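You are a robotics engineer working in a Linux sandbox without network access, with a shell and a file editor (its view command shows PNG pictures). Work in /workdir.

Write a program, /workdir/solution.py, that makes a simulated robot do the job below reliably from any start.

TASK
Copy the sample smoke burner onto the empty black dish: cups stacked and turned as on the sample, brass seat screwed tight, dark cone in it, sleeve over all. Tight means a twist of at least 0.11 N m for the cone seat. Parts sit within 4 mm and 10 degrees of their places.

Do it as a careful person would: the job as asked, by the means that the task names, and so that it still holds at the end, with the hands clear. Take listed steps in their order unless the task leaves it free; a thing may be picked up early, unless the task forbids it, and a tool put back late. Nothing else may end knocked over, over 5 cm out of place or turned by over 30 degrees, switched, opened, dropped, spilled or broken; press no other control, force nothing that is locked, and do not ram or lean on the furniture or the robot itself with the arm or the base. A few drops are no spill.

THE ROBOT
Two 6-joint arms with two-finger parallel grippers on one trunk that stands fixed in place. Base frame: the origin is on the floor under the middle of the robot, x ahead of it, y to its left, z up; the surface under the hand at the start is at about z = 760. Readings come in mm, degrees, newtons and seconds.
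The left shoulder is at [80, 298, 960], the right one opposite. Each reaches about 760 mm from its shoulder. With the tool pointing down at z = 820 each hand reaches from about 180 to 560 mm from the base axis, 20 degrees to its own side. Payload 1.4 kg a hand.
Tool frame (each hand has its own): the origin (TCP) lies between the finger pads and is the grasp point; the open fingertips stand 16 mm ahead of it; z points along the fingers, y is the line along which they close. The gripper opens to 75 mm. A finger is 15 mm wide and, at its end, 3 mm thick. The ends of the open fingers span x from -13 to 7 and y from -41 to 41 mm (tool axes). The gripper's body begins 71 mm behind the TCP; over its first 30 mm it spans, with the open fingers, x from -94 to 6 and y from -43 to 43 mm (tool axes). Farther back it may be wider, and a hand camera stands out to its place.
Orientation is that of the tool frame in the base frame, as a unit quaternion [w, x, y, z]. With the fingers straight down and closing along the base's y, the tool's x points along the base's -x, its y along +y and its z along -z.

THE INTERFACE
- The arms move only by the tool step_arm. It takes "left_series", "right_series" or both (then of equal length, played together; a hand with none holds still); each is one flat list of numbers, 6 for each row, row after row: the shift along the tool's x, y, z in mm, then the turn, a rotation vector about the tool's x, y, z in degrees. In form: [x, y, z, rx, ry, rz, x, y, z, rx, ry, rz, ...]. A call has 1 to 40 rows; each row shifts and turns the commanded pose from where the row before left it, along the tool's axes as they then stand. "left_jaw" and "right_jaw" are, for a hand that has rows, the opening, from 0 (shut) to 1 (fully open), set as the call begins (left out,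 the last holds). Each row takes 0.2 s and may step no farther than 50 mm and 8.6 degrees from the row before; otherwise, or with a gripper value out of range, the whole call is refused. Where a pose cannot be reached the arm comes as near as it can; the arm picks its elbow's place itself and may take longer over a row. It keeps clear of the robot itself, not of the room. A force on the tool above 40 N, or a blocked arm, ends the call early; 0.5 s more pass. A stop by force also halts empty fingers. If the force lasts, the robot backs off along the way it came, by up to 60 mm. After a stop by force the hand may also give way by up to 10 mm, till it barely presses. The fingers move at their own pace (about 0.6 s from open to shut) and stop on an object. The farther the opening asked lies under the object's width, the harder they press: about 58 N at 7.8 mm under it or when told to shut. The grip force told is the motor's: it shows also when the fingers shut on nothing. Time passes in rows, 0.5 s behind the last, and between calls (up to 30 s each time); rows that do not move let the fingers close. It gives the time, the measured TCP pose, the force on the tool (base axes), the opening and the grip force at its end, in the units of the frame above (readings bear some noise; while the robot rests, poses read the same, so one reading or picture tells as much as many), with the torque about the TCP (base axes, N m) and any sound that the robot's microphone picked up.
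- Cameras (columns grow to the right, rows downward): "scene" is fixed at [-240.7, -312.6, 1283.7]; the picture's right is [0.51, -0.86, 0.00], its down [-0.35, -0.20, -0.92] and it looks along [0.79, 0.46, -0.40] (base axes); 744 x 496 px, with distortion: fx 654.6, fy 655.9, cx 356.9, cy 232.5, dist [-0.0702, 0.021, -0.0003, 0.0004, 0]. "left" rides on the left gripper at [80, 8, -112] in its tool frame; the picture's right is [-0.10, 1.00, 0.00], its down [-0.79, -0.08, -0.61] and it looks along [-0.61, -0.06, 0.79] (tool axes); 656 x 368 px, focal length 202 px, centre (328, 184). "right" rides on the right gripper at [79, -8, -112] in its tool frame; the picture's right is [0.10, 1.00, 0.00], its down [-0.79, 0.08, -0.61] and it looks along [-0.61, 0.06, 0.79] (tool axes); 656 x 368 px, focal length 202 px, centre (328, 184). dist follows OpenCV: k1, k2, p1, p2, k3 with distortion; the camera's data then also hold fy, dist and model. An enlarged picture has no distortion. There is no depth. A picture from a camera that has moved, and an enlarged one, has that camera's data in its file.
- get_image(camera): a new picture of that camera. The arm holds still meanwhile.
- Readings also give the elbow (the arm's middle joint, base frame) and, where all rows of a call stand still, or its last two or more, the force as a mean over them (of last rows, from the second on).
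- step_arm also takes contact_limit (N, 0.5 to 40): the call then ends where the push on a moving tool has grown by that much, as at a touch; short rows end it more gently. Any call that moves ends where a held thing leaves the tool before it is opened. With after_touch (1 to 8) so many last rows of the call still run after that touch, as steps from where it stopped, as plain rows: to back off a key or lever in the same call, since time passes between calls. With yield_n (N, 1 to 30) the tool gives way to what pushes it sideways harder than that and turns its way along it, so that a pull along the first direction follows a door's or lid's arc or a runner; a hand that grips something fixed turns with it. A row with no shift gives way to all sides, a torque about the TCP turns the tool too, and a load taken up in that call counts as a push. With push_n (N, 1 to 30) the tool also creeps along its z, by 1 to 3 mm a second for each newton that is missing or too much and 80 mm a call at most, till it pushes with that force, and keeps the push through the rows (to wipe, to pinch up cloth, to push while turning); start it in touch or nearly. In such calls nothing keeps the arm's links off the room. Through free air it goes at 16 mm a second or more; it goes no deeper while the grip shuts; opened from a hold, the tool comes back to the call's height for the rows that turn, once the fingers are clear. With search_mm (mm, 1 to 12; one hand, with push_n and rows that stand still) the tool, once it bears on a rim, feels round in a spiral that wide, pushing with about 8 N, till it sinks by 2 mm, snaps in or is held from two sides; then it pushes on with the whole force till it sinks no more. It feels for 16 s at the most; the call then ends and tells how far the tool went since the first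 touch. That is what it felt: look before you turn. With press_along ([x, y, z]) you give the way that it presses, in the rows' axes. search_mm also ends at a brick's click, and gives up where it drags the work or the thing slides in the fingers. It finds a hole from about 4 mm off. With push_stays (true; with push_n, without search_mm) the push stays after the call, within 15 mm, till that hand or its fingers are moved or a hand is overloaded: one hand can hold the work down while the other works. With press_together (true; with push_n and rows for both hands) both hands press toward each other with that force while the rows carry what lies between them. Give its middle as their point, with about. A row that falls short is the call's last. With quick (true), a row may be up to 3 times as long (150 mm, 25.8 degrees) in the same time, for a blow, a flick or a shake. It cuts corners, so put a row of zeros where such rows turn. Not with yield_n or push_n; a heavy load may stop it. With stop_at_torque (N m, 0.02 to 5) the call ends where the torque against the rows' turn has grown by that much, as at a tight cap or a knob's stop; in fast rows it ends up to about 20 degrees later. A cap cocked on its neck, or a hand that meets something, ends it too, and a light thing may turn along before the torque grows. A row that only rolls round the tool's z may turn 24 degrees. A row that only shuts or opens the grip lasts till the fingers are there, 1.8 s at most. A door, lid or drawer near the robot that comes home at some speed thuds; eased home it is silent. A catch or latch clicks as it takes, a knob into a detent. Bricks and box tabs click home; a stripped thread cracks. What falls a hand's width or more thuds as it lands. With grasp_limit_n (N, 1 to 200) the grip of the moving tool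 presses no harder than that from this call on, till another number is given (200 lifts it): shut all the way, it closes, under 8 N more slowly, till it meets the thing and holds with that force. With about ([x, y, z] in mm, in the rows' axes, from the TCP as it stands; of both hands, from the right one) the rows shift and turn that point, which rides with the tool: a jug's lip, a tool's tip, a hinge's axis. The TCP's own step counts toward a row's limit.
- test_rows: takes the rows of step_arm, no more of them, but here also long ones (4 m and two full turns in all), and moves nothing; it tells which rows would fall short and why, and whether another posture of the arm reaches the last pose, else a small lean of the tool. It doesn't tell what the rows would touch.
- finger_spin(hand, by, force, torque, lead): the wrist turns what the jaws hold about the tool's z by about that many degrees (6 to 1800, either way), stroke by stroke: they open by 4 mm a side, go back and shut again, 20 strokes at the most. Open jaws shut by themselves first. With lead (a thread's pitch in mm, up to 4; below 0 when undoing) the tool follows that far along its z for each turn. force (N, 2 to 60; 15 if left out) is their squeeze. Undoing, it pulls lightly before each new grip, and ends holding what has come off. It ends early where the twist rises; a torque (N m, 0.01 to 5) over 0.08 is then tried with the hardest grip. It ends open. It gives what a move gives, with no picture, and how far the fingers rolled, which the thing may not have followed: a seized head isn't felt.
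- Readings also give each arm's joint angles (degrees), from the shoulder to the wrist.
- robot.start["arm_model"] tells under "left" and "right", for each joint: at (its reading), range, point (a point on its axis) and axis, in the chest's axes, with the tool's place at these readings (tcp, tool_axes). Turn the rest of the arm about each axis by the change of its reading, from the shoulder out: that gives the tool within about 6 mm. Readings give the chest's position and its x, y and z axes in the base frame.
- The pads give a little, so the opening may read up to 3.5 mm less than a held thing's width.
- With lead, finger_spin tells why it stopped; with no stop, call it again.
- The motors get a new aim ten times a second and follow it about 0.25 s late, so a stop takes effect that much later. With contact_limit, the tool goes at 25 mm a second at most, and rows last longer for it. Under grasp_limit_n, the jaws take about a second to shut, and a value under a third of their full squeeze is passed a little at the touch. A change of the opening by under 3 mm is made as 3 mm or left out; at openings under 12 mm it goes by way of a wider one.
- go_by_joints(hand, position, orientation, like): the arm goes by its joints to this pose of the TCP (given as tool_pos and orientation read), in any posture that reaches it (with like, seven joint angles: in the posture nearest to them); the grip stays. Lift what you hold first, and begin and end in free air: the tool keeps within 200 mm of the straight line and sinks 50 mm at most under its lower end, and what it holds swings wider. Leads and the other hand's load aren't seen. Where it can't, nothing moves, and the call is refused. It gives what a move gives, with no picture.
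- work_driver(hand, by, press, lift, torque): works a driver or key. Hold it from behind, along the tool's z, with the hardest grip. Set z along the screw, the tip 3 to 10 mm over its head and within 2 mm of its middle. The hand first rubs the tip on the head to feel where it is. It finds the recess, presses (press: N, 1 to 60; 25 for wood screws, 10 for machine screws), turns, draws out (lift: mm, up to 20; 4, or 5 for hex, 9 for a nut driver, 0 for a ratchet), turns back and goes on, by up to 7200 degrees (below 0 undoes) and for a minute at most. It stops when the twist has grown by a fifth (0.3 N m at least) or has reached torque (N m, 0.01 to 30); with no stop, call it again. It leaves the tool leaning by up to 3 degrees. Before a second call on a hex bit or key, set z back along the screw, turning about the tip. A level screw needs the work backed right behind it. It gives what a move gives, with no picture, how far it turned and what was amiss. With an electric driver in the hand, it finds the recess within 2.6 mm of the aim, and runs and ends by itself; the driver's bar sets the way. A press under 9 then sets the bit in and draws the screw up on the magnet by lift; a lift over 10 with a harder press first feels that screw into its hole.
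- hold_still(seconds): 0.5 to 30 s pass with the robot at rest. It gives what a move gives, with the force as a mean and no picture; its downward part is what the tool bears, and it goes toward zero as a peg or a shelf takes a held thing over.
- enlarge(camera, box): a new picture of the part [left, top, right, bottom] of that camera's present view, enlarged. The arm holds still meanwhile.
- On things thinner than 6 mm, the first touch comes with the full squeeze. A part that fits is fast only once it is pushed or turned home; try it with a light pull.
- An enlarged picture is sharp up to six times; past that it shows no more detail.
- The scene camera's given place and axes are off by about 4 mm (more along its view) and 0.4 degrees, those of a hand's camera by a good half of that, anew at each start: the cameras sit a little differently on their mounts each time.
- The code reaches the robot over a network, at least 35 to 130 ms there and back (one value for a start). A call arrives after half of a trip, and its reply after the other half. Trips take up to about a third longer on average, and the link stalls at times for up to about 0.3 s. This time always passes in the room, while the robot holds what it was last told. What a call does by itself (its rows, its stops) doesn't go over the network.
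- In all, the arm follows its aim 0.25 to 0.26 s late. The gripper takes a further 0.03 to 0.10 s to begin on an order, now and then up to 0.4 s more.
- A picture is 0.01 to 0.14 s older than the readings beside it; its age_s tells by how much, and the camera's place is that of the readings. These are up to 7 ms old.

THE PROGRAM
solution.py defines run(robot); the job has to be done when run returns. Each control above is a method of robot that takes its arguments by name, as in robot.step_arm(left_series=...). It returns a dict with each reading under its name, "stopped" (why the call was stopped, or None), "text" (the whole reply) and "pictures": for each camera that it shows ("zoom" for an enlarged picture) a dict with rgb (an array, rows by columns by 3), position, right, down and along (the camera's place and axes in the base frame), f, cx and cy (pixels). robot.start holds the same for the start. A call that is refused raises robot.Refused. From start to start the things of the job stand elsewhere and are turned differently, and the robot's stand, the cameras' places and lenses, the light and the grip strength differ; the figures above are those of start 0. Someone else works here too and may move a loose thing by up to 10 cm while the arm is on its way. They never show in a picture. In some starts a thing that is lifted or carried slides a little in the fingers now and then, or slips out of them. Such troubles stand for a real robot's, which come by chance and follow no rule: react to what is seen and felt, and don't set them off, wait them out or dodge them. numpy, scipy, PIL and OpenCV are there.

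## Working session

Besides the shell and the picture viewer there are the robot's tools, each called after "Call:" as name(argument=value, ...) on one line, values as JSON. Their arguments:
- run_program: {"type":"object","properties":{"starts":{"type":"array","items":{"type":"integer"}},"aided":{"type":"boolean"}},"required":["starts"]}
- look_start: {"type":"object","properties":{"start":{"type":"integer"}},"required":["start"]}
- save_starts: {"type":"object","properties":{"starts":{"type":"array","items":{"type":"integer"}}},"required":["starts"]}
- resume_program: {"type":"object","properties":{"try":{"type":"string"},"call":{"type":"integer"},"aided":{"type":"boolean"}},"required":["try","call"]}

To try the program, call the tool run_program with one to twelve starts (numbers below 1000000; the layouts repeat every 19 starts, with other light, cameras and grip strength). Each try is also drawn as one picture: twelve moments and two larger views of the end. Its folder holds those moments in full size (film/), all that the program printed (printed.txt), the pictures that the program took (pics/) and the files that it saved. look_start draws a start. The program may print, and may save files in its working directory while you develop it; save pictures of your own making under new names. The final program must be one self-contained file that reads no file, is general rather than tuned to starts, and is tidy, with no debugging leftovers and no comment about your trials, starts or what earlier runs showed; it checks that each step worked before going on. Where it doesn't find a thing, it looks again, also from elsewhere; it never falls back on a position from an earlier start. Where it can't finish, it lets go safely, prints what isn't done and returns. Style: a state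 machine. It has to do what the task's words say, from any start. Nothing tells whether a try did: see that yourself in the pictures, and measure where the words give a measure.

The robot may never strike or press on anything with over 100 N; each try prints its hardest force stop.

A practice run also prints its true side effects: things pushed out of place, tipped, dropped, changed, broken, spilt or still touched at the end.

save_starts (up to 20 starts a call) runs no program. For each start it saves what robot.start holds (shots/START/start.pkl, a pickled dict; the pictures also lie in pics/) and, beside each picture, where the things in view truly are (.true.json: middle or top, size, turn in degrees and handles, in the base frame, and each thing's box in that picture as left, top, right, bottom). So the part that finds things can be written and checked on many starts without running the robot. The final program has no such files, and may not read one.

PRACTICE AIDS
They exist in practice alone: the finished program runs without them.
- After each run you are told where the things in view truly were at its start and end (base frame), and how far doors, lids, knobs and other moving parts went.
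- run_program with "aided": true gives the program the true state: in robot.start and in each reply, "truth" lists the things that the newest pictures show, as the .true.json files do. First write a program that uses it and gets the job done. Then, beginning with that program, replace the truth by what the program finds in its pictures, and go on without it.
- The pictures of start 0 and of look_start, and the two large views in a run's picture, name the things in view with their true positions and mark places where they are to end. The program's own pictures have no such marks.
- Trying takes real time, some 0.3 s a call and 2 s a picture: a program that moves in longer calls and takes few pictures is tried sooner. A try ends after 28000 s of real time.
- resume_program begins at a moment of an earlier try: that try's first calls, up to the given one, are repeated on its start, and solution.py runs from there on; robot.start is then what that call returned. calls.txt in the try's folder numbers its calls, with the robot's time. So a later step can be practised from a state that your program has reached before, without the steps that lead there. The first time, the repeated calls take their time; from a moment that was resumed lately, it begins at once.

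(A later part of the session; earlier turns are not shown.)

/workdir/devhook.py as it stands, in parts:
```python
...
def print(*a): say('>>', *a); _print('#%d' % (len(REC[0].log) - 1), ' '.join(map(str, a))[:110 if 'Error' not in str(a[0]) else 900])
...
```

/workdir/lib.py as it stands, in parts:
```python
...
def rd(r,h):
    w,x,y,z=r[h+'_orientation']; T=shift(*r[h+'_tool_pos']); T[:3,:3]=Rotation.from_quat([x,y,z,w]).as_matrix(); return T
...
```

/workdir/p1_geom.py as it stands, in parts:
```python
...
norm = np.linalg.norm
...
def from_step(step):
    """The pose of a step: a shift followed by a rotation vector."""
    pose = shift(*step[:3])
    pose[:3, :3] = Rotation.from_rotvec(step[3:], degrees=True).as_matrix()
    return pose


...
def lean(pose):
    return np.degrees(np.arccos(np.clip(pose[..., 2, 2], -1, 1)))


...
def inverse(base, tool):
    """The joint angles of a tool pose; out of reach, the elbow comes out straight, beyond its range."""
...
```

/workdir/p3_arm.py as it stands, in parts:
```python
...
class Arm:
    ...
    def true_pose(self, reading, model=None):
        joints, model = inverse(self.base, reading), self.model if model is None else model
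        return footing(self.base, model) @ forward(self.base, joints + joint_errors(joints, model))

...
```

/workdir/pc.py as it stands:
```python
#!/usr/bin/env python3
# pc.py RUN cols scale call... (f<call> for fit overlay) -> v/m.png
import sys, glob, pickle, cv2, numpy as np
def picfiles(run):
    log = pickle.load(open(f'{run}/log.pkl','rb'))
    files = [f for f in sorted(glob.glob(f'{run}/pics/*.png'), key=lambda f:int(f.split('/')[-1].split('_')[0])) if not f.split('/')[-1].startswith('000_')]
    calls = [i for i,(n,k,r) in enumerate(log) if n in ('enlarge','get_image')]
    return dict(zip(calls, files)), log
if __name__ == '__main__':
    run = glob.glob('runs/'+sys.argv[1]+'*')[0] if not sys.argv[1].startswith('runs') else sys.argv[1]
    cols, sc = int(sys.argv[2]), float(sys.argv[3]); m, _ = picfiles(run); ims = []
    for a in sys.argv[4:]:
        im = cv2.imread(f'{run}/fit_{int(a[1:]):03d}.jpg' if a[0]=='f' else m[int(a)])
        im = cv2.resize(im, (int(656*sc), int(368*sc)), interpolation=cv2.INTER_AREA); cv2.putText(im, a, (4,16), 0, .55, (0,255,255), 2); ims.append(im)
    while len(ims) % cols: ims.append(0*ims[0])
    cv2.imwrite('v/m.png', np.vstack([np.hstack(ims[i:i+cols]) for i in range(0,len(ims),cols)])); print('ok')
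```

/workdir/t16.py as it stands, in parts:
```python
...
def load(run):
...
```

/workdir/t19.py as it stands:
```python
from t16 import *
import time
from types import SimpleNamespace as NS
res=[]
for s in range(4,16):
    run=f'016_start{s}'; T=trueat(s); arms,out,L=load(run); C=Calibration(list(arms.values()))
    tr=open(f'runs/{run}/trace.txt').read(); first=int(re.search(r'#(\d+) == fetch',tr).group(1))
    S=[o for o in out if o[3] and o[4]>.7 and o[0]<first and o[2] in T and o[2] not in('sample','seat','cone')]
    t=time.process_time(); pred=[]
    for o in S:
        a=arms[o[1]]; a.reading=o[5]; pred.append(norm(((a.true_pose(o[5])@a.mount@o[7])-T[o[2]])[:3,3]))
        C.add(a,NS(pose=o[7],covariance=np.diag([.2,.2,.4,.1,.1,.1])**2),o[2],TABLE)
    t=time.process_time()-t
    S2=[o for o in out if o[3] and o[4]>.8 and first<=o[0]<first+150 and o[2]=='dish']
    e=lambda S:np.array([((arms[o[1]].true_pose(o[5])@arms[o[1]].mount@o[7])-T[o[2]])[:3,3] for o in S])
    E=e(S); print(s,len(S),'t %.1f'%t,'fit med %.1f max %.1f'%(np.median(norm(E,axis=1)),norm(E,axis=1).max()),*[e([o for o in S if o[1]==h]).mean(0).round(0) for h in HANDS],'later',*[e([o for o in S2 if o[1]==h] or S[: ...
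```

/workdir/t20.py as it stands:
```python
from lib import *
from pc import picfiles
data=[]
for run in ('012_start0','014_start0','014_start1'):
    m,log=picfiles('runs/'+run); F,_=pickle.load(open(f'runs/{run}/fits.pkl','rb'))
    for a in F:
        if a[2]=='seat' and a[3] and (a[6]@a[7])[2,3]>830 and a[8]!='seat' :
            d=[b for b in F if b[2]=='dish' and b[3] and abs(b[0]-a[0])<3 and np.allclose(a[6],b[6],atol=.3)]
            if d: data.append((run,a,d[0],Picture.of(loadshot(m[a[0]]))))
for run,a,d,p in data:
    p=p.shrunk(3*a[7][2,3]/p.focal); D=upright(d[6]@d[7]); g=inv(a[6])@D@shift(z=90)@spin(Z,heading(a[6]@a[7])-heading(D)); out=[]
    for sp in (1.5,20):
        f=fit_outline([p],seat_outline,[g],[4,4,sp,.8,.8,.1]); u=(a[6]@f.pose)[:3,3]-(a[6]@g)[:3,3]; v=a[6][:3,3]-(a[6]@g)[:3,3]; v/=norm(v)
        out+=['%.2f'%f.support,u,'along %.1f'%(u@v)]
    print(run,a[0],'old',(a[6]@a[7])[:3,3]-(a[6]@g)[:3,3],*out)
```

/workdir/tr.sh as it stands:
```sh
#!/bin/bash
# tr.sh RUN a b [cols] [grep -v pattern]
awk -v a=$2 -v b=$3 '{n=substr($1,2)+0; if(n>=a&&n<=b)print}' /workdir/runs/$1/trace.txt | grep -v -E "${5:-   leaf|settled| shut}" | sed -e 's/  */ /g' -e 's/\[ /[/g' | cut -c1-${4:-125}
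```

```bash
cd /workdir && sed -e 's/for s in range(4,16)/for s in (7,12)/' t19.py > t20.py && cat >> t20.py <<'E'
    for o,x in zip(S,E):
        if o[1]=='left' or norm(x)>7: print('  ',o[0],o[1][0],o[2],'%.2f'%o[4],x.round(0),'dist %.0f'%o[7][2,3],'lean %.1f'%lean(arms[o[1]].true_pose(o[5])@arms[o[1]].mount@o[7]),inverse(arms[o[1]].base,o[5]).round(0))
    print(arms['left'].model)
E
python3 t20.py | sed -e 's/  */ /g' -e 's/\[ /[/g'; ./tr.sh 016_start7 0 26 120 "   leaf|settled| shut"
```

```text
7 22 t 3.2 fit med 3.6 max 15.4 [0. -4. -1.] [0. -4. -0.] later [5. -13. -6.] [1. -5. 1.] pred max 29
 15 l dish 0.80 [5. -13. -6.] dist 522 lean 0.2 [-15. -4. 106. 69. -5. -30.]
 20 l teal cup 0.98 [-1. -3. 0.] dist 368 lean 0.2 [-15. -5. 106. 69. -5. -30.]
 21 l pink cup 0.97 [-1. -3. 0.] dist 412 lean 0.5 [-15. -5. 106. 69. -5. -30.]
 25 l dish 0.98 [-1. -3. 1.] dist 417 lean 0.0 [-2. -4. 105. 75. 0. 5.]
 26 l teal cup 0.95 [-1. -3. 0.] dist 363 lean 0.1 [-2. -4. 105. 75. 0. 5.]
 27 l pink cup 0.99 [-0. -3. 0.] dist 339 lean 0.1 [-2. -4. 105. 75. 0. 5.]
 29 l sleeve 0.86 [1. -5. -1.] dist 415 lean 0.2 [-2. -4. 105. 75. 0. 5.]
 30 l green cup 0.99 [0. -3. 0.] dist 343 lean 0.1 [-2. -4. 105. 75. 0. 5.]
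[-0.27 -0.35 0.67 2.98 -0.57 0.68 0.15 0.04 -0.25 13.32 -1.22 -6.26 0.09 -0.8 ]
12 25 t 3.7 fit med 3.0 max 7.2 [0. -2. -0.] [0. -3. 0.] later [4. -4. -5.] [1. -3. 2.] pred max 36
 7 l dish 0.76 [4. -4. -5.] dist 441 lean 3.1 [-43. 8. 93. 71. 5. 32.]
 9 l green cup 0.96 [0. -2. -0.] dist 352 lean 2.5 [-43. 8. 93. 71. 5. 32.]
 10 l teal cup 0.98 [0. -1. -1.] dist 295 lean 1.6 [-43. 8. 93. 71. 5. 32.]
 11 l pink cup 0.87 [0. -1. 1.] dist 331 lean 1.7 [-43. 8. 93. 71. 5. 32.]
 19 l dish 0.71 [-1. -4. 0.] dist 343 lean 1.7 [-44. 18. 77. 78. 16. 74.]
 20 l teal cup 0.88 [-1. -4. 2.] dist 278 lean 0.7 [-44. 18. 77. 78. 16. 74.]
 21 l pink cup 0.98 [-1. -3. 1.] dist 250 lean 0.6 [-44. 18. 77. 78. 16. 74.]
 34 l teal cup 0.90 [0. -1. -2.] dist 329 lean 1.0 [-14. -5. 104. 70. -7. -27.]
 35 l pink cup 0.73 [-0. 2. 1.] dist 409 lean 1.1 [-14. -5. 104. 70. -7. -27.]
 44 l teal cup 0.85 [-0. 0. -1.] dist 328 lean 1.3 [-1. -5. 105. 76. -1. 9.]
[-0.69 -1.88 0.01 5.93 -1.44 -0.94 1.07 0.01 -0.08 16.19 2.16 -26.91 0.7 -2.91]
#0 == begin t 0
#2 == survey t 2
#6 cand dish [(418, 94), (228, -316), (210, -316), (222, -292)]
#7 l dish NO sup 0.36 n194 col 0.11 d [29.6 -4.7 20.4 -0.9] at [447.6 89.3 780.4] h -1 lean 4.4 
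#8 l dish NO sup 0.33 n210 col 0.32 d [-2.9 5.4 -5.8 -4.2] at [225.1 -310.6 754.2] h -4 lean 2.1 
#9 l dish NO sup 0.34 n195 col 0.34 d [13.3 -1.3 5.5 3.1] at [223.3 -317.3 765.5] h 3 lean 1.5 
#11 cand dish [(450, -58), (320, 46), (598, 208), (422, 80)]
#12 l dish OK sup 0.61 n210 col 0.73 d [-0.8 -1.1 1.6 0.5] at [449.2 -59.1 761.6] h 1 lean 1.5 
#14 cand dish [(454, -58), (270, 290), (436, 290), (438, 236)]
#15 l dish OK sup 0.80 n173 col 0.81 d [-1.4 4.0 6.3 -2.3] at [452.5 -54.1 766.3] h -2 lean 2.6 
#16 cand sample []
#16 cand sleeve []
#16 cand green cup [(312, -68), (320, -44), (556, 100)]
#17 l green cup NO sup 0.41 n72 col 0.38 d [-0.6 2.1 -7.2 -31.6] at [311.4 -65.9 752.8] h -32 lean 0.3 
#18 l green cup NO sup 0.37 n79 col 0.38 d [-12.1 -5.4 1.8 23.1] at [307.9 -49.4 761.8] h 23 lean 0.4 
#19 l green cup NO sup 0.42 n82 col 0.26 d [-10.1 -6.6 -13.5 26.4] at [545.9 93.4 746.5] h 26 lean 1.6 
#19 cand teal cup [(358, 140), (332, 150), (334, 134), (524, 120)]
#20 l teal cup OK sup 0.98 n82 col 1.00 d [-2.9 3.4 5.2 4.0] at [355.1 143.4 765.2] h 4 lean 0.4 
#20 cand pink cup [(318, 32), (564, -160), (610, 236), (402, 164)]
#21 l pink cup OK sup 0.97 n63 col 0.66 d [-0.5 -1.3 4.1 0.7] at [317.5 30.7 764.1] h 1 lean 0.9 
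#21 cand seat [(330, 72), (442, 106), (452, 220), (236, -232)]
#22 l seat OK sup 0.86 n111 col 0.82 d [-0.8 2.6 2.9 0.0] at [329.2 74.6 762.9] h 0 lean 1.0 
#22 cand cone [(268, 58), (266, 282), (484, -130), (440, 138)]
#23 l cone OK sup 0.80 n60 col 1.00 d [-0.9 1.7 2.1 0.2] at [267.1 59.7 762.1] h 0 lean 1.2 
#25 l dish OK sup 0.98 n214 col 0.72 d [-4.6 14.4 3.5 0.1] at [439.8 -36.5 763.5] h -0 lean 0.3 
#26 l teal cup OK sup 0.95 n82 col 1.00 d [-4.7 -2.5 0.4 0.3] at [353.6 148.9 760.4] h -174 lean 0.2 
```

```bash
cd /workdir && ./tr.sh 016_start10 494 516 125 | grep -v dish; ./tr.sh 016_start15 520 533 125| grep -v dish;  ./tr.sh 016_start11 496 514 125| grep -v dish; ./tr.sh 016_start7 2425 2435 125
```

```text
#496 r cone OK sup 0.85 n26 col 1.00 d [-0.6 0.5 -0.0 -0.0] at [444.1 -123.5 780.0] h 3 lean 1.5 held
#496 == set_cone t 759
#496 watch False [270.6 378.2 998.9] yaws 10 -70
#499 r cone OK sup 0.85 n26 col 1.00 d [-0.0 0.1 0.3 -0.0] at [406.7 8.2 887.6] h 151 lean 0.5 held
#501 r seat OK sup 0.88 n78 col 0.71 d [0.6 -0.4 -0.1 -0.0] at [405.9 10.2 849.6] h 0 lean 0.2 
#502 r cone OK sup 0.85 n26 col 1.00 d [0.8 -0.0 -0.1 -0.0] at [406.7 8.3 887.5] h 151 lean 0.5 held
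#502 miss@114 [-1.6 1.3 13.9 0.2 0.5 0.3]
#505 r cone OK sup 0.93 n27 col 1.00 d [-0.4 -0.2 0.3 -0.0] at [405.9 10.3 873.8] h 150 lean 0.3 held
#507 r seat OK sup 0.88 n59 col 0.73 d [0.5 -0.5 0.6 0.0] at [406.4 9.8 849.7] h 0 lean 0.1 
#508 r cone OK sup 0.93 n27 col 1.00 d [0.9 -0.2 -0.3 -0.0] at [405.8 10.3 874.1] h 150 lean 0.4 held
#508 miss@114 [0.8 -0.1 0.4 0.1 0.3 -0.3]
#512 lower 0.2 [405.8 10.9 864.9] down 2.9
#514 r seat OK sup 0.96 n52 col 0.70 d [0.6 -0.5 0.7 0.0] at [407.4 9.0 849.7] h 0 lean 0.1 
#515 r cone NO sup 0.45 n28 col 1.00 d [0.9 1.6 0.5 0.0] at [404.9 9.5 866.2] h 150 lean 1.5 held
#515 >> set_cone: the cone is not seen over the seat
#515 == recover t 778
#520 r cone OK sup 0.77 n35 col 0.90 d [0.1 -0.5 -0.0 0.0] at [484.2 -42.9 872.5] h 47 lean 0.2 held
#522 r seat OK sup 0.93 n69 col 0.87 d [-0.1 -0.4 -0.0 0.0] at [485.1 -43.7 848.9] h -13 lean 0.1 
#523 r cone OK sup 0.75 n36 col 1.00 d [0.4 0.1 -0.0 -0.0] at [484.2 -42.9 872.5] h 47 lean 0.2 held
#524 l seat OK sup 0.90 n72 col 1.00 d [-2.5 -1.3 1.2 0.0] at [482.5 -44.1 850.1] h -13 lean 0.4 
#525 l cone OK sup 0.78 n32 col 0.43 d [0.2 0.3 -0.1 0.0] at [481.3 -43.3 873.6] h 47 lean 0.0 
#525 miss@114 [-0.2 1.2 -0.3 -0.2 0.1 0.0]
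#527 lower -1.6 [484.4 -43.9 863.0] down 0.2
#529 r seat OK sup 0.94 n67 col 0.94 d [0.1 -0.4 -0.1 0.0] at [484.5 -44.4 848.5] h -13 lean 0.1 
#530 r cone NO sup 0.45 n16 col 1.00 d [-1.5 1.1 -2.6 0.0] at [482.6 -44.8 860.3] h 47 lean 1.1 held
#531 l seat OK sup 0.96 n72 col 0.94 d [-2.3 -0.0 1.8 0.0] at [482.3 -43.6 850.5] h -13 lean 0.3 
#532 l cone NO sup 0.55 n12 col 0.43 d [-0.2 0.2 -0.2 -0.0] at [482.0 -43.7 864.7] h 47 lean 0.5 
#532 >> set_cone: the cone is not seen over the seat
#532 == recover t 782
#501 lower -0.5 [396.2 31.7 864.9] down 3.3
#503 l seat OK sup 0.95 n60 col 0.92 d [0.1 0.3 -0.2 0.0] at [396.5 31.8 849.3] h -1 lean 0.1 
#504 l cone NO sup 0.40 n18 col 1.00 d [-0.4 2.2 -3.0 -0.0] at [396.1 34.5 861.7] h -1 lean 0.8 held
#505 r seat OK sup 0.91 n68 col 0.91 d [-1.7 0.5 1.4 -0.0] at [394.6 32.0 850.9] h -1 lean 0.2 
#506 r cone NO sup 0.35 n14 col 0.29 d [2.5 -0.7 0.2 0.0] at [397.2 31.7 866.5] h -1 lean 0.5 
#506 >> set_cone: the cone is not seen over the seat
#506 == recover t 742
#509 == set_cone t 747
#511 watch True [329.8 -93.3 1008.7] yaws 59 -41
#512 l cone NO sup 0.57 n31 col 1.00 d [2.0 -1.5 0.3 0.2] at [399.0 28.9 876.3] h -0 lean 2.4 held
#513 l cone NO sup 0.42 n53 col 0.30 d [-8.0 7.6 -5.7 -0.5] at [389.5 38.3 870.8] h -1 lean 1.5 held
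#513 >> set_cone: cannot see how the cone is held
#513 == recover t 756
#2431 l seat OK sup 0.80 n76 col 1.00 d [0.5 -0.1 -0.4 -0.0] at [324.2 88.5 779.1] h 1 lean 0.9 held
#2431 == start_seat t 9173
#2433 l seat NO sup 0.53 n78 col 1.00 d [1.2 -0.3 -2.6 -0.0] at [443.4 -1.1 874.2] h 31 lean 4.6 held
#2434 l seat NO sup 0.53 n80 col 1.00 d [3.3 -3.1 -5.0 -0.0] at [446.4 -2.3 871.9] h 31 lean 3.6 held
#2434 >> start_seat: cannot see how the seat is held
#2434 == recover t 9177
```

```bash
cd /workdir && python3 - <<'E'
import cv2,numpy as np
L=[('016_start10',508),('016_start10',515),('016_start15',530),('016_start15',532),('016_start11',504),('016_start11',506),('016_start11',512),('016_start7',2431),('016_start7',2433)]
ims=[cv2.imread(f'runs/{r}/fit_{c:03d}.jpg')[:,108:548] for r,c in L]
cv2.imwrite('v/m.png',np.vstack([np.hstack(ims[i:i+3]) for i in (0,3,6)]))
E
```

```text
Traceback (most recent call last):
  File "<stdin>", line 4, in <module>
ValueError: all the input array dimensions except for the concatenation axis must match exactly, but along dimension 0, the array at index 0 has size 367 and the array at index 1 has size 368
```

```bash
cd /workdir && cat > pf.py <<'E'
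#!/usr/bin/env python3
# pf.py cols scale crop run:call ... (fit overlays; run:pcall = raw picture)
import sys,cv2,numpy as np,glob
from pc import picfiles
cols,sc,crop=int(sys.argv[1]),float(sys.argv[2]),int(sys.argv[3]); ims=[]
for a in sys.argv[4:]:
    r,c=a.split(':'); r='runs/'+r.replace('_','_start')
    im=cv2.imread(picfiles(r)[0][int(c[1:])] if c[0]=='p' else f'{r}/fit_{int(c):03d}.jpg')
    im=cv2.resize(im,(656,368))[:,crop:656-crop]; im=cv2.resize(im,None,fx=sc,fy=sc,interpolation=cv2.INTER_AREA); cv2.putText(im,a,(4,14),0,.5,(0,255,255),2); ims.append(im)
while len(ims)%cols: ims.append(0*ims[0])
cv2.imwrite('v/m.png',np.vstack([np.hstack(ims[i:i+cols]) for i in range(0,len(ims),cols)])); print('ok')
E
python3 pf.py 3 0.9 108 016_10:508 016_10:515 016_15:530 016_15:532 016_11:504 016_11:506 016_11:512 016_7:2431 016_7:2433
```

```text
ok
```

View /workdir/v/m.png

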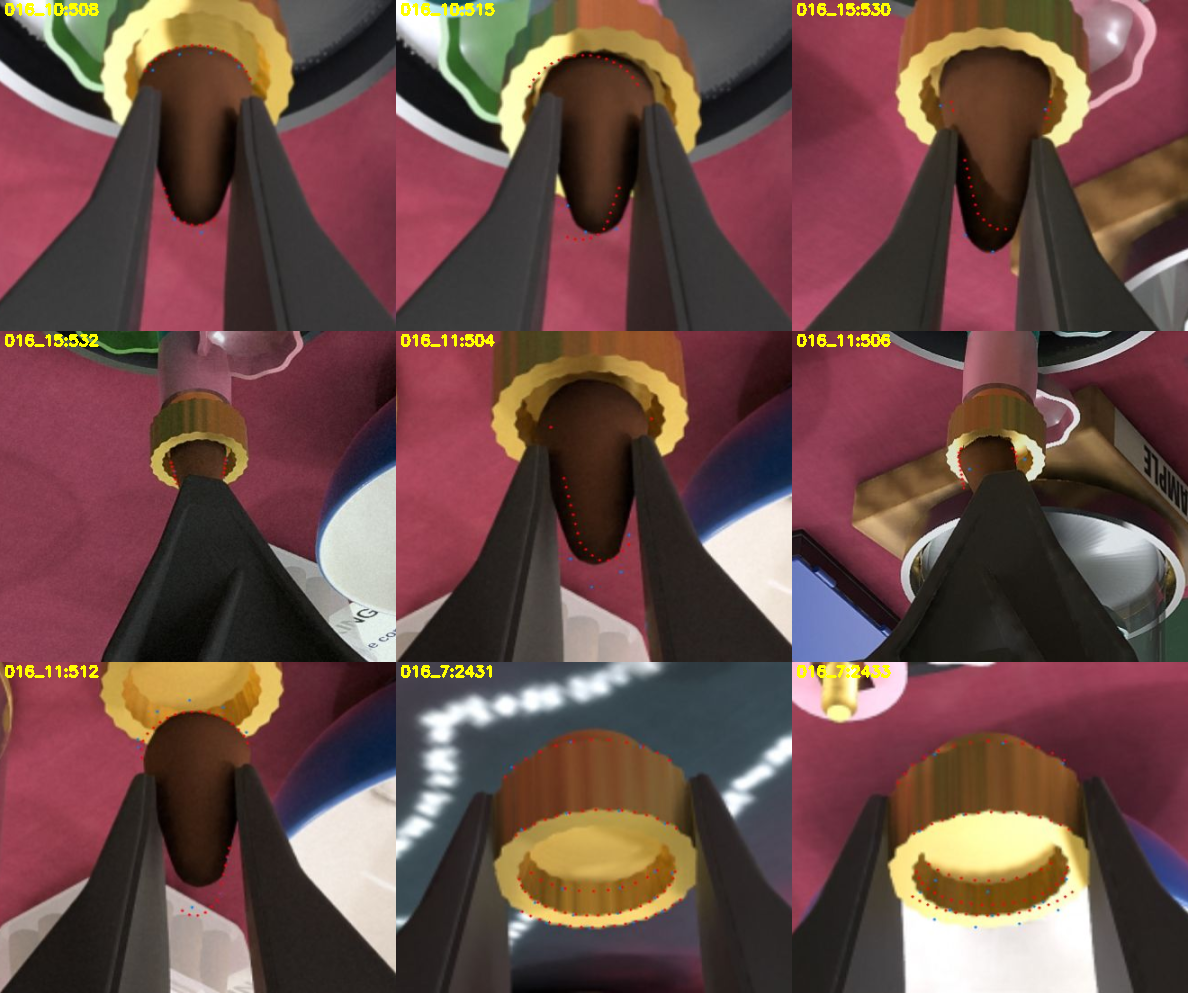

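```bash
cd /workdir && cat > t21.py <<'E'
from t16 import *
def joints(run,h):
    arms,out,L=load(run); a=arms[h]; C=rd(L[0][2],h); rows_=[]
    for i,(n,k,r) in enumerate(L):
        if n=='step_arm' and h+'_series' in k:
            for row in np.reshape(k[h+'_series'],(-1,6)): C=C@from_step(row)
            if r['stopped']: C=rd(r,h)
            rows_.append((i,len(k[h+'_series'])//6,inverse(a.base,C),inverse(a.base,rd(r,h)),C,rd(r,h)))
    return rows_
if __name__=='__main__':
    R_=joints(sys.argv[1],sys.argv[4])
    for p,c in zip(R_,R_[1:]):
        if int(sys.argv[2])<=c[0]<=int(sys.argv[3]): print(c[0],c[1],'dcmd',(c[2]-p[2]).round(2),'dq',(c[3]-p[3]).round(2),'lag',(c[2]-c[3]).round(2),'dp',(c[5]-p[5])[:3,3].round(1))
E
python3 t21.py 016_start4 243 273 right | sed -e 's/  */ /g' -e 's/\[ /[/g'
```

```text
246 4 dcmd [-0.32 -0.13 3.58 -3.64 0.55 0.49] dq [-0.38 0.16 3.38 -3.41 0.8 0.73] lag [-0.1 -0.43 0.96 -1.19 0.13 0.1 ] dp [1.1 -1.2 -16. ]
247 1 dcmd [0.05 -0.15 0.06 -0.16 -0.22 -0.27] dq [0.1 -0.07 0.66 -0.74 -0.15 -0.09] lag [-0.15 -0.51 0.36 -0.61 0.06 -0.08] dp [-0.1 0.6 -2.3]
248 1 dcmd [-0.03 -0.1 -0.47 0.43 -0.1 -0.2 ] dq [-0.07 0.01 -0.42 0.39 -0.02 -0.19] lag [-0.12 -0.62 0.32 -0.57 -0.02 -0.09] dp [0.4 -0.4 1.8]
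249 1 dcmd [0.02 -0.1 -0.13 0.12 -0.09 -0.04] dq [-0.03 -0.06 -0.1 0.27 -0.02 -0.11] lag [-0.06 -0.66 0.29 -0.71 -0.09 -0.02] dp [-0.4 -0.6 0.8]
250 1 dcmd [0.05 -0.05 -0.05 -0.09 -0.07 0.05] dq [0.16 -0.49 0.7 -0.85 -0.02 -0.11] lag [-0.17 -0.23 -0.46 0.05 -0.15 0.14] dp [0.1 1.8 1.4]
251 1 dcmd [-0.08 0.34 -0.61 0.59 -0.06 0.13] dq [-0.12 0.34 -1.05 1.12 -0.22 0.09] lag [-0.12 -0.23 -0.02 -0.48 0.02 0.18] dp [0.6 -1.8 1.5]
255 7 dcmd [-0. 0.2 2.37 -2.57 0. -0. ] dq [-0.04 0.3 1.23 -2.02 0.03 -0.06] lag [-0.08 -0.33 1.12 -1.03 -0.01 0.24] dp [2.4 1.2 -7.3]
256 4 dcmd [0. 0.16 1.13 -1.3 -0. -0. ] dq [0.03 -0.48 1.03 -0.89 0.02 0.08] lag [-0.12 0.31 1.22 -1.43 -0.03 0.17] dp [-0.3 0.2 -0.4]
257 4 dcmd [0. 0.19 1.01 -1.2 -0. -0. ] dq [0.02 -0.06 0.23 -0.3 0.1 -0.06] lag [-0.14 0.56 2. -2.34 -0.13 0.23] dp [-0.1 0.6 -0.4]
260 2 dcmd [0. 0. 0. 0. 0. 0.] dq [0. 0.04 -0.09 0.05 -0. -0. ] lag [-0.15 0.52 2.09 -2.39 -0.13 0.23] dp [0.1 0.1 0.1]
261 8 dcmd [-0. -0.59 -5.41 5.99 0. -0. ] dq [-0.09 0.41 -4. 4.32 0.13 0.1 ] lag [-0.06 -0.47 0.68 -0.72 -0.25 0.13] dp [-0.8 -1.1 13.7]
262 6 dcmd [0.93 -2.38 3.58 -3.25 -4.34 -10.26] dq [0.62 -1.97 3.8 -3.12 -4.34 -9.84] lag [0.26 -0.88 0.46 -0.85 -0.25 -0.28] dp [-3.5 -2.8 -1.2]
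266 2 dcmd [0.44 -0.5 2.53 -3.23 -0.26 -0.46] dq [0.53 -0.62 2.54 -3.16 -0.36 -0.3 ] lag [0.17 -0.76 0.45 -0.91 -0.15 -0.44] dp [0. 4.8 -5.1]
270 7 dcmd [0. 0.32 2.18 -2.5 -0. -0. ] dq [0.08 -0.01 1.7 -2.54 0.04 -0.06] lag [0.09 -0.44 0.94 -0.87 -0.19 -0.39] dp [1.9 2.3 -6.4]
271 4 dcmd [0. 0.22 1.04 -1.25 0. 0. ] dq [0.03 -0.24 0.56 -0.55 -0.04 -0.05] lag [0.06 0.02 1.41 -1.57 -0.16 -0.34] dp [-0.1 0.2 -0.3]
272 4 dcmd [-0. 0.24 0.94 -1.17 0. 0. ] dq [-0.06 -0.63 1.37 -1.23 -0.01 -0.03] lag [0.12 0.89 0.98 -1.52 -0.14 -0.31] dp [0. -0.7 -0.6]
273 4 dcmd [0. 0.24 0.81 -1.05 0. 0. ] dq [0.03 -0.01 0.11 -0.22 -0.02 -0.04] lag [0.09 1.14 1.67 -2.35 -0.12 -0.28] dp [0.2 0.4 -0.3]
```

```bash
cd /workdir && cat t12.py | head -30; ./tr.sh 016_start9 497 504 130; grep -E "cone (OK|NO)" runs/016_start9/trace.txt | head -5 | cut -c1-150
```

```text
from lib import *
for f in ('p4_bench.py','p5_plan.py'): exec(open(f).read())
import time
class R: pass
def bench_for(s):
    r=R(); r.start=pickle.load(open('shots/%d/start.pkl'%s,'rb')); b=Bench(r); A=trueat(s)
    if 'sample' not in A: sh=r.start['pictures']['scene']; A['sample']=shift(*scan(Picture.of(sh),camera_pose(sh),'sample',SEARCH_AREA)[0][1:],786)@spin(Z,heading(A['dish']))
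    for n,p in A.items(): b.put(b.arms[0],n,p)
    d=A['dish']; b.back_row=[(d[0,3]+BACK_ROW+1000,d[1,3]-40,1000,BACK_ROW_TOP)]
    return b,A
if __name__=='__main__':
  for s in range(19):
    b,A=bench_for(s); P=Planner(b); out='%2d'%s; t=time.time()
    for n,tg in (('green cup',shift(z=18)),('teal cup',shift(z=42)@spin(Z,-90)),('pink cup',shift(z=66)@spin(Z,180)),('seat',shift(z=90)),('cone',shift(z=103)),('sleeve',shift(z=5))):
        m,arm,g=P.direct(n,[b.place(n)],tg)[0]; out+=' | %s %s %3.0f t%2.0f'%(n[:4],arm.hand[0],m,180-lean(g))
        if m<0:
            try:
                arm,g=P.choose_grip(n,tg); arm.load,arm.held=n,inv(g); b.lose(n,b.place(n)); sp=P.choose_spot(arm,tg); arm.load=None; b.put(arm,n,sp)
                m,a2,g=P.direct(n,[sp],tg)[0]; out+=' ->%s%s %.0f'%(arm.hand[0],a2.hand[0],m)
            except Setback as e: out+=' !!'+str(e); arm.load=None
        b.standing.pop(n,None); b.built[n]=tg
        if n=='seat': a,tl,y,tu=P.choose_stroke(); out+=' [%s t%d %d]'%(a.hand[0],tl,tu)
    print(out,'%.0fs'%(time.time()-t))
#497 == check_seat t 678
#498 l dish OK sup 0.84 n100 col 0.20 d [0.6 -0.0 -0.2 -0.0] at [380.7 113.4 759.8] h -3 lean 0.1 
#499 l seat OK sup 0.83 n112 col 0.97 d [0.2 0.7 0.5 0.0] at [380.9 114.1 849.9] h -3 lean 0.3 
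#500 == fetch t 678
#500 == look_closer t 678
#503 r cone NO sup 0.47 n60 col 0.32 d [-6.1 11.0 -0.5 0.1] at [578.9 -399.6 759.5] h 1 lean 0.3 
#503 >> look_closer: no hand can get at the cone
#503 == recover t 687
#17 l cone OK sup 0.69 n60 col 0.94 d [  6.4 -13.7   3.4   0.2] at [ 580.4 -415.7  763.4] h 0 lean 0.5 
#503 r cone NO sup 0.47 n60 col 0.32 d [-6.1 11.0 -0.5  0.1] at [ 578.9 -399.6  759.5] h 1 lean 0.3 
#506 r cone NO sup 0.41 n60 col 0.40 d [-6.1 10.9 -0.5  0.1] at [ 578.8 -399.7  759.5] h 1 lean 0.2 
#509 r cone NO sup 0.47 n60 col 0.23 d [-6.2 11.0 -0.2  0.1] at [ 578.7 -399.6  759.8] h 1 lean 0.0 
#512 r cone NO sup 0.43 n60 col 0.12 d [-1.5 -7.0 -0.1  0.1] at [ 583.8 -417.5  759.9] h 1 lean 0.3 
```

```bash
cd /workdir && python3 pf.py 3 0.8 108 016_9:17 016_9:p503 016_6:p$(grep -E "cone OK" runs/016_start6/trace.txt | head -1 | sed 's/#\([0-9]*\).*/\1/'); for s in 4 5 6 7 8 10 11 12 13 14 15; do grep -E "cone OK" runs/016_start$s/trace.txt | head -1 | awk '{printf "%s/%s ", $6,$9}'; done; echo; for s in 4 5 6 7 8 9 10 11 12 13 14 15; do grep -E "seat OK" runs/016_start$s/trace.txt | head -1 | awk '{printf "%s/%s ", $6,$9}'; done
```

```text
ok
0.82/1.00 0.67/1.00 0.77/1.00 0.80/1.00 0.73/1.00 0.97/1.00 0.90/1.00 0.62/0.95 0.73/1.00 0.70/1.00 0.77/1.00 
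0.81/1.00 0.90/0.89 0.83/0.53 0.86/0.82 0.79/0.93 0.79/0.98 0.90/0.99 0.89/0.97 0.84/0.82 0.85/0.95 0.71/0.99 0.78/0.64 
```

View /workdir/v/m.png

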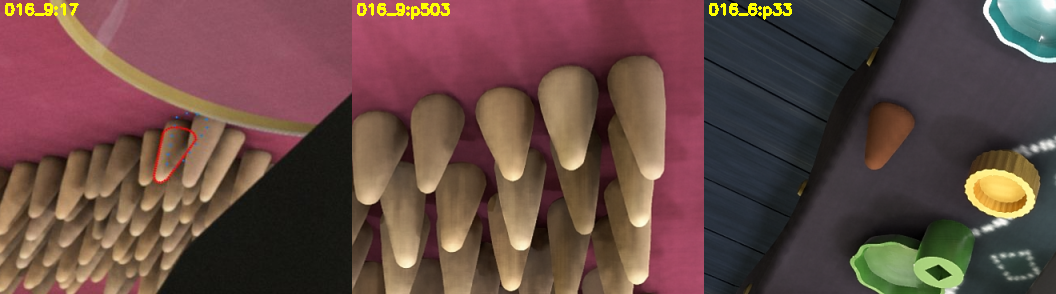

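```bash
cd /workdir && ./tr.sh 016_start10 108 150 125 | grep -E "miss|lower|dish OK|>>"; grep -h "lower " runs/016_start*/trace.txt | awk '{printf "%s ", $3}'; echo; ./tr.sh 016_start13 596 622 125 | grep -E "miss|lower|inspect|>>|sleeve"
```

```text
#110 r dish OK sup 0.98 n122 col 0.00 d [0.3 -0.2 0.1 -0.2] at [400.0 11.9 760.1] h 2 lean 0.7 
#110 miss@104 [-2.3 0.8 0.5 0.5 0.7 0.3]
#118 r dish OK sup 0.99 n118 col 0.00 d [0.3 -0.0 0.1 0.0] at [401.3 11.4 760.1] h 2 lean 0.7 
#118 miss@104 [-0.7 -0.2 -0.8 -0.0 -0.1 0.3]
#123 lower 41.8 [402.8 14.6 819.5] down 4.7
#123 >> stack_cup: the green cup does not slide down the post
#130 l dish OK sup 0.98 n311 col 0.71 d [0.7 0.1 1.1 0.7] at [402.3 11.2 761.1] h 3 lean 0.5 
#133 l dish OK sup 0.96 n300 col 0.76 d [-1.1 -0.9 1.0 0.4] at [401.4 10.0 761.0] h 3 lean 0.6 
#138 r dish OK sup 0.98 n122 col 0.06 d [-0.3 1.0 -0.1 -0.3] at [401.3 11.0 759.9] h 3 lean 0.7 
#138 miss@104 [3.1 1.6 15.1 0.4 0.5 -0.4]
#146 r dish OK sup 0.99 n116 col 0.00 d [1.0 -1.2 -0.2 0.0] at [402.6 9.7 759.8] h 3 lean 0.7 
#146 miss@104 [-1.0 -0.4 -0.6 -0.1 -0.1 0.1]
41.8 -2.3 -0.2 0.1 -0.2 0.2 -1.3 -1.8 -2.5 -0.4 -0.2 0.5 -0.8 -0.5 -1.4 -2.2 2.0 -2.4 -2.0 -0.3 32.2 -1.0 -1.7 4.1 -0.3 -0.1 -1.5 -3.4 -2.5 -0.1 -1.3 -0.2 -0.3 -1.6 -1.4 -1.6 -1.0 -0.2 -0.8 -1.6 -2.6 -2.0 -2.5 -2.2 -1.0 0.7 -1.9 -0.5 2.5 2.1 -1.7 -1.5 -0.7 2.3 -0.4 -0.7 0.3 -0.7 -1.0 -2.3 -0.1 -0.0 0.0 -0.6 2.5 -0.1 -0.6 -0.7 0.5 -0.5 -1.5 -2.2 -0.0 -2.6 -0.9 2.7 -0.5 
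#599 l sleeve OK sup 0.64 n120 col 0.29 d [-2.9 4.7 2.0 0.0] at [452.8 38.8 775.7] h 38 lean 0.8 
#599 miss@13 [-2.8 4.4 1.0 0.6 0.5 -0.0]
#603 l sleeve OK sup 0.64 n121 col 0.44 d [1.2 -1.7 -2.2 0.0] at [459.9 35.9 771.9] h 37 lean 0.7 
#603 miss@13 [1.0 -2.2 -2.7 -0.3 0.6 -0.1]
#606 l sleeve OK sup 0.63 n122 col 0.48 d [-0.1 -1.2 -1.0 -0.0] at [458.8 35.8 772.6] h 38 lean 0.4 
#606 miss@13 [0.0 -1.6 -2.1 -0.0 0.4 0.2]
#609 lower -3.4 [456.1 34.2 766.2] down -0.6
#613 l sleeve OK sup 0.67 n169 col 0.43 d [1.3 -3.2 -3.2 0.0] at [460.5 35.4 766.0] h 38 lean 0.6 
#613 inspect sleeve [1.3 -3.2 -3.2 -0.5 -0.4 0.0]
#619 >> retake: the sleeve did not sit well
```

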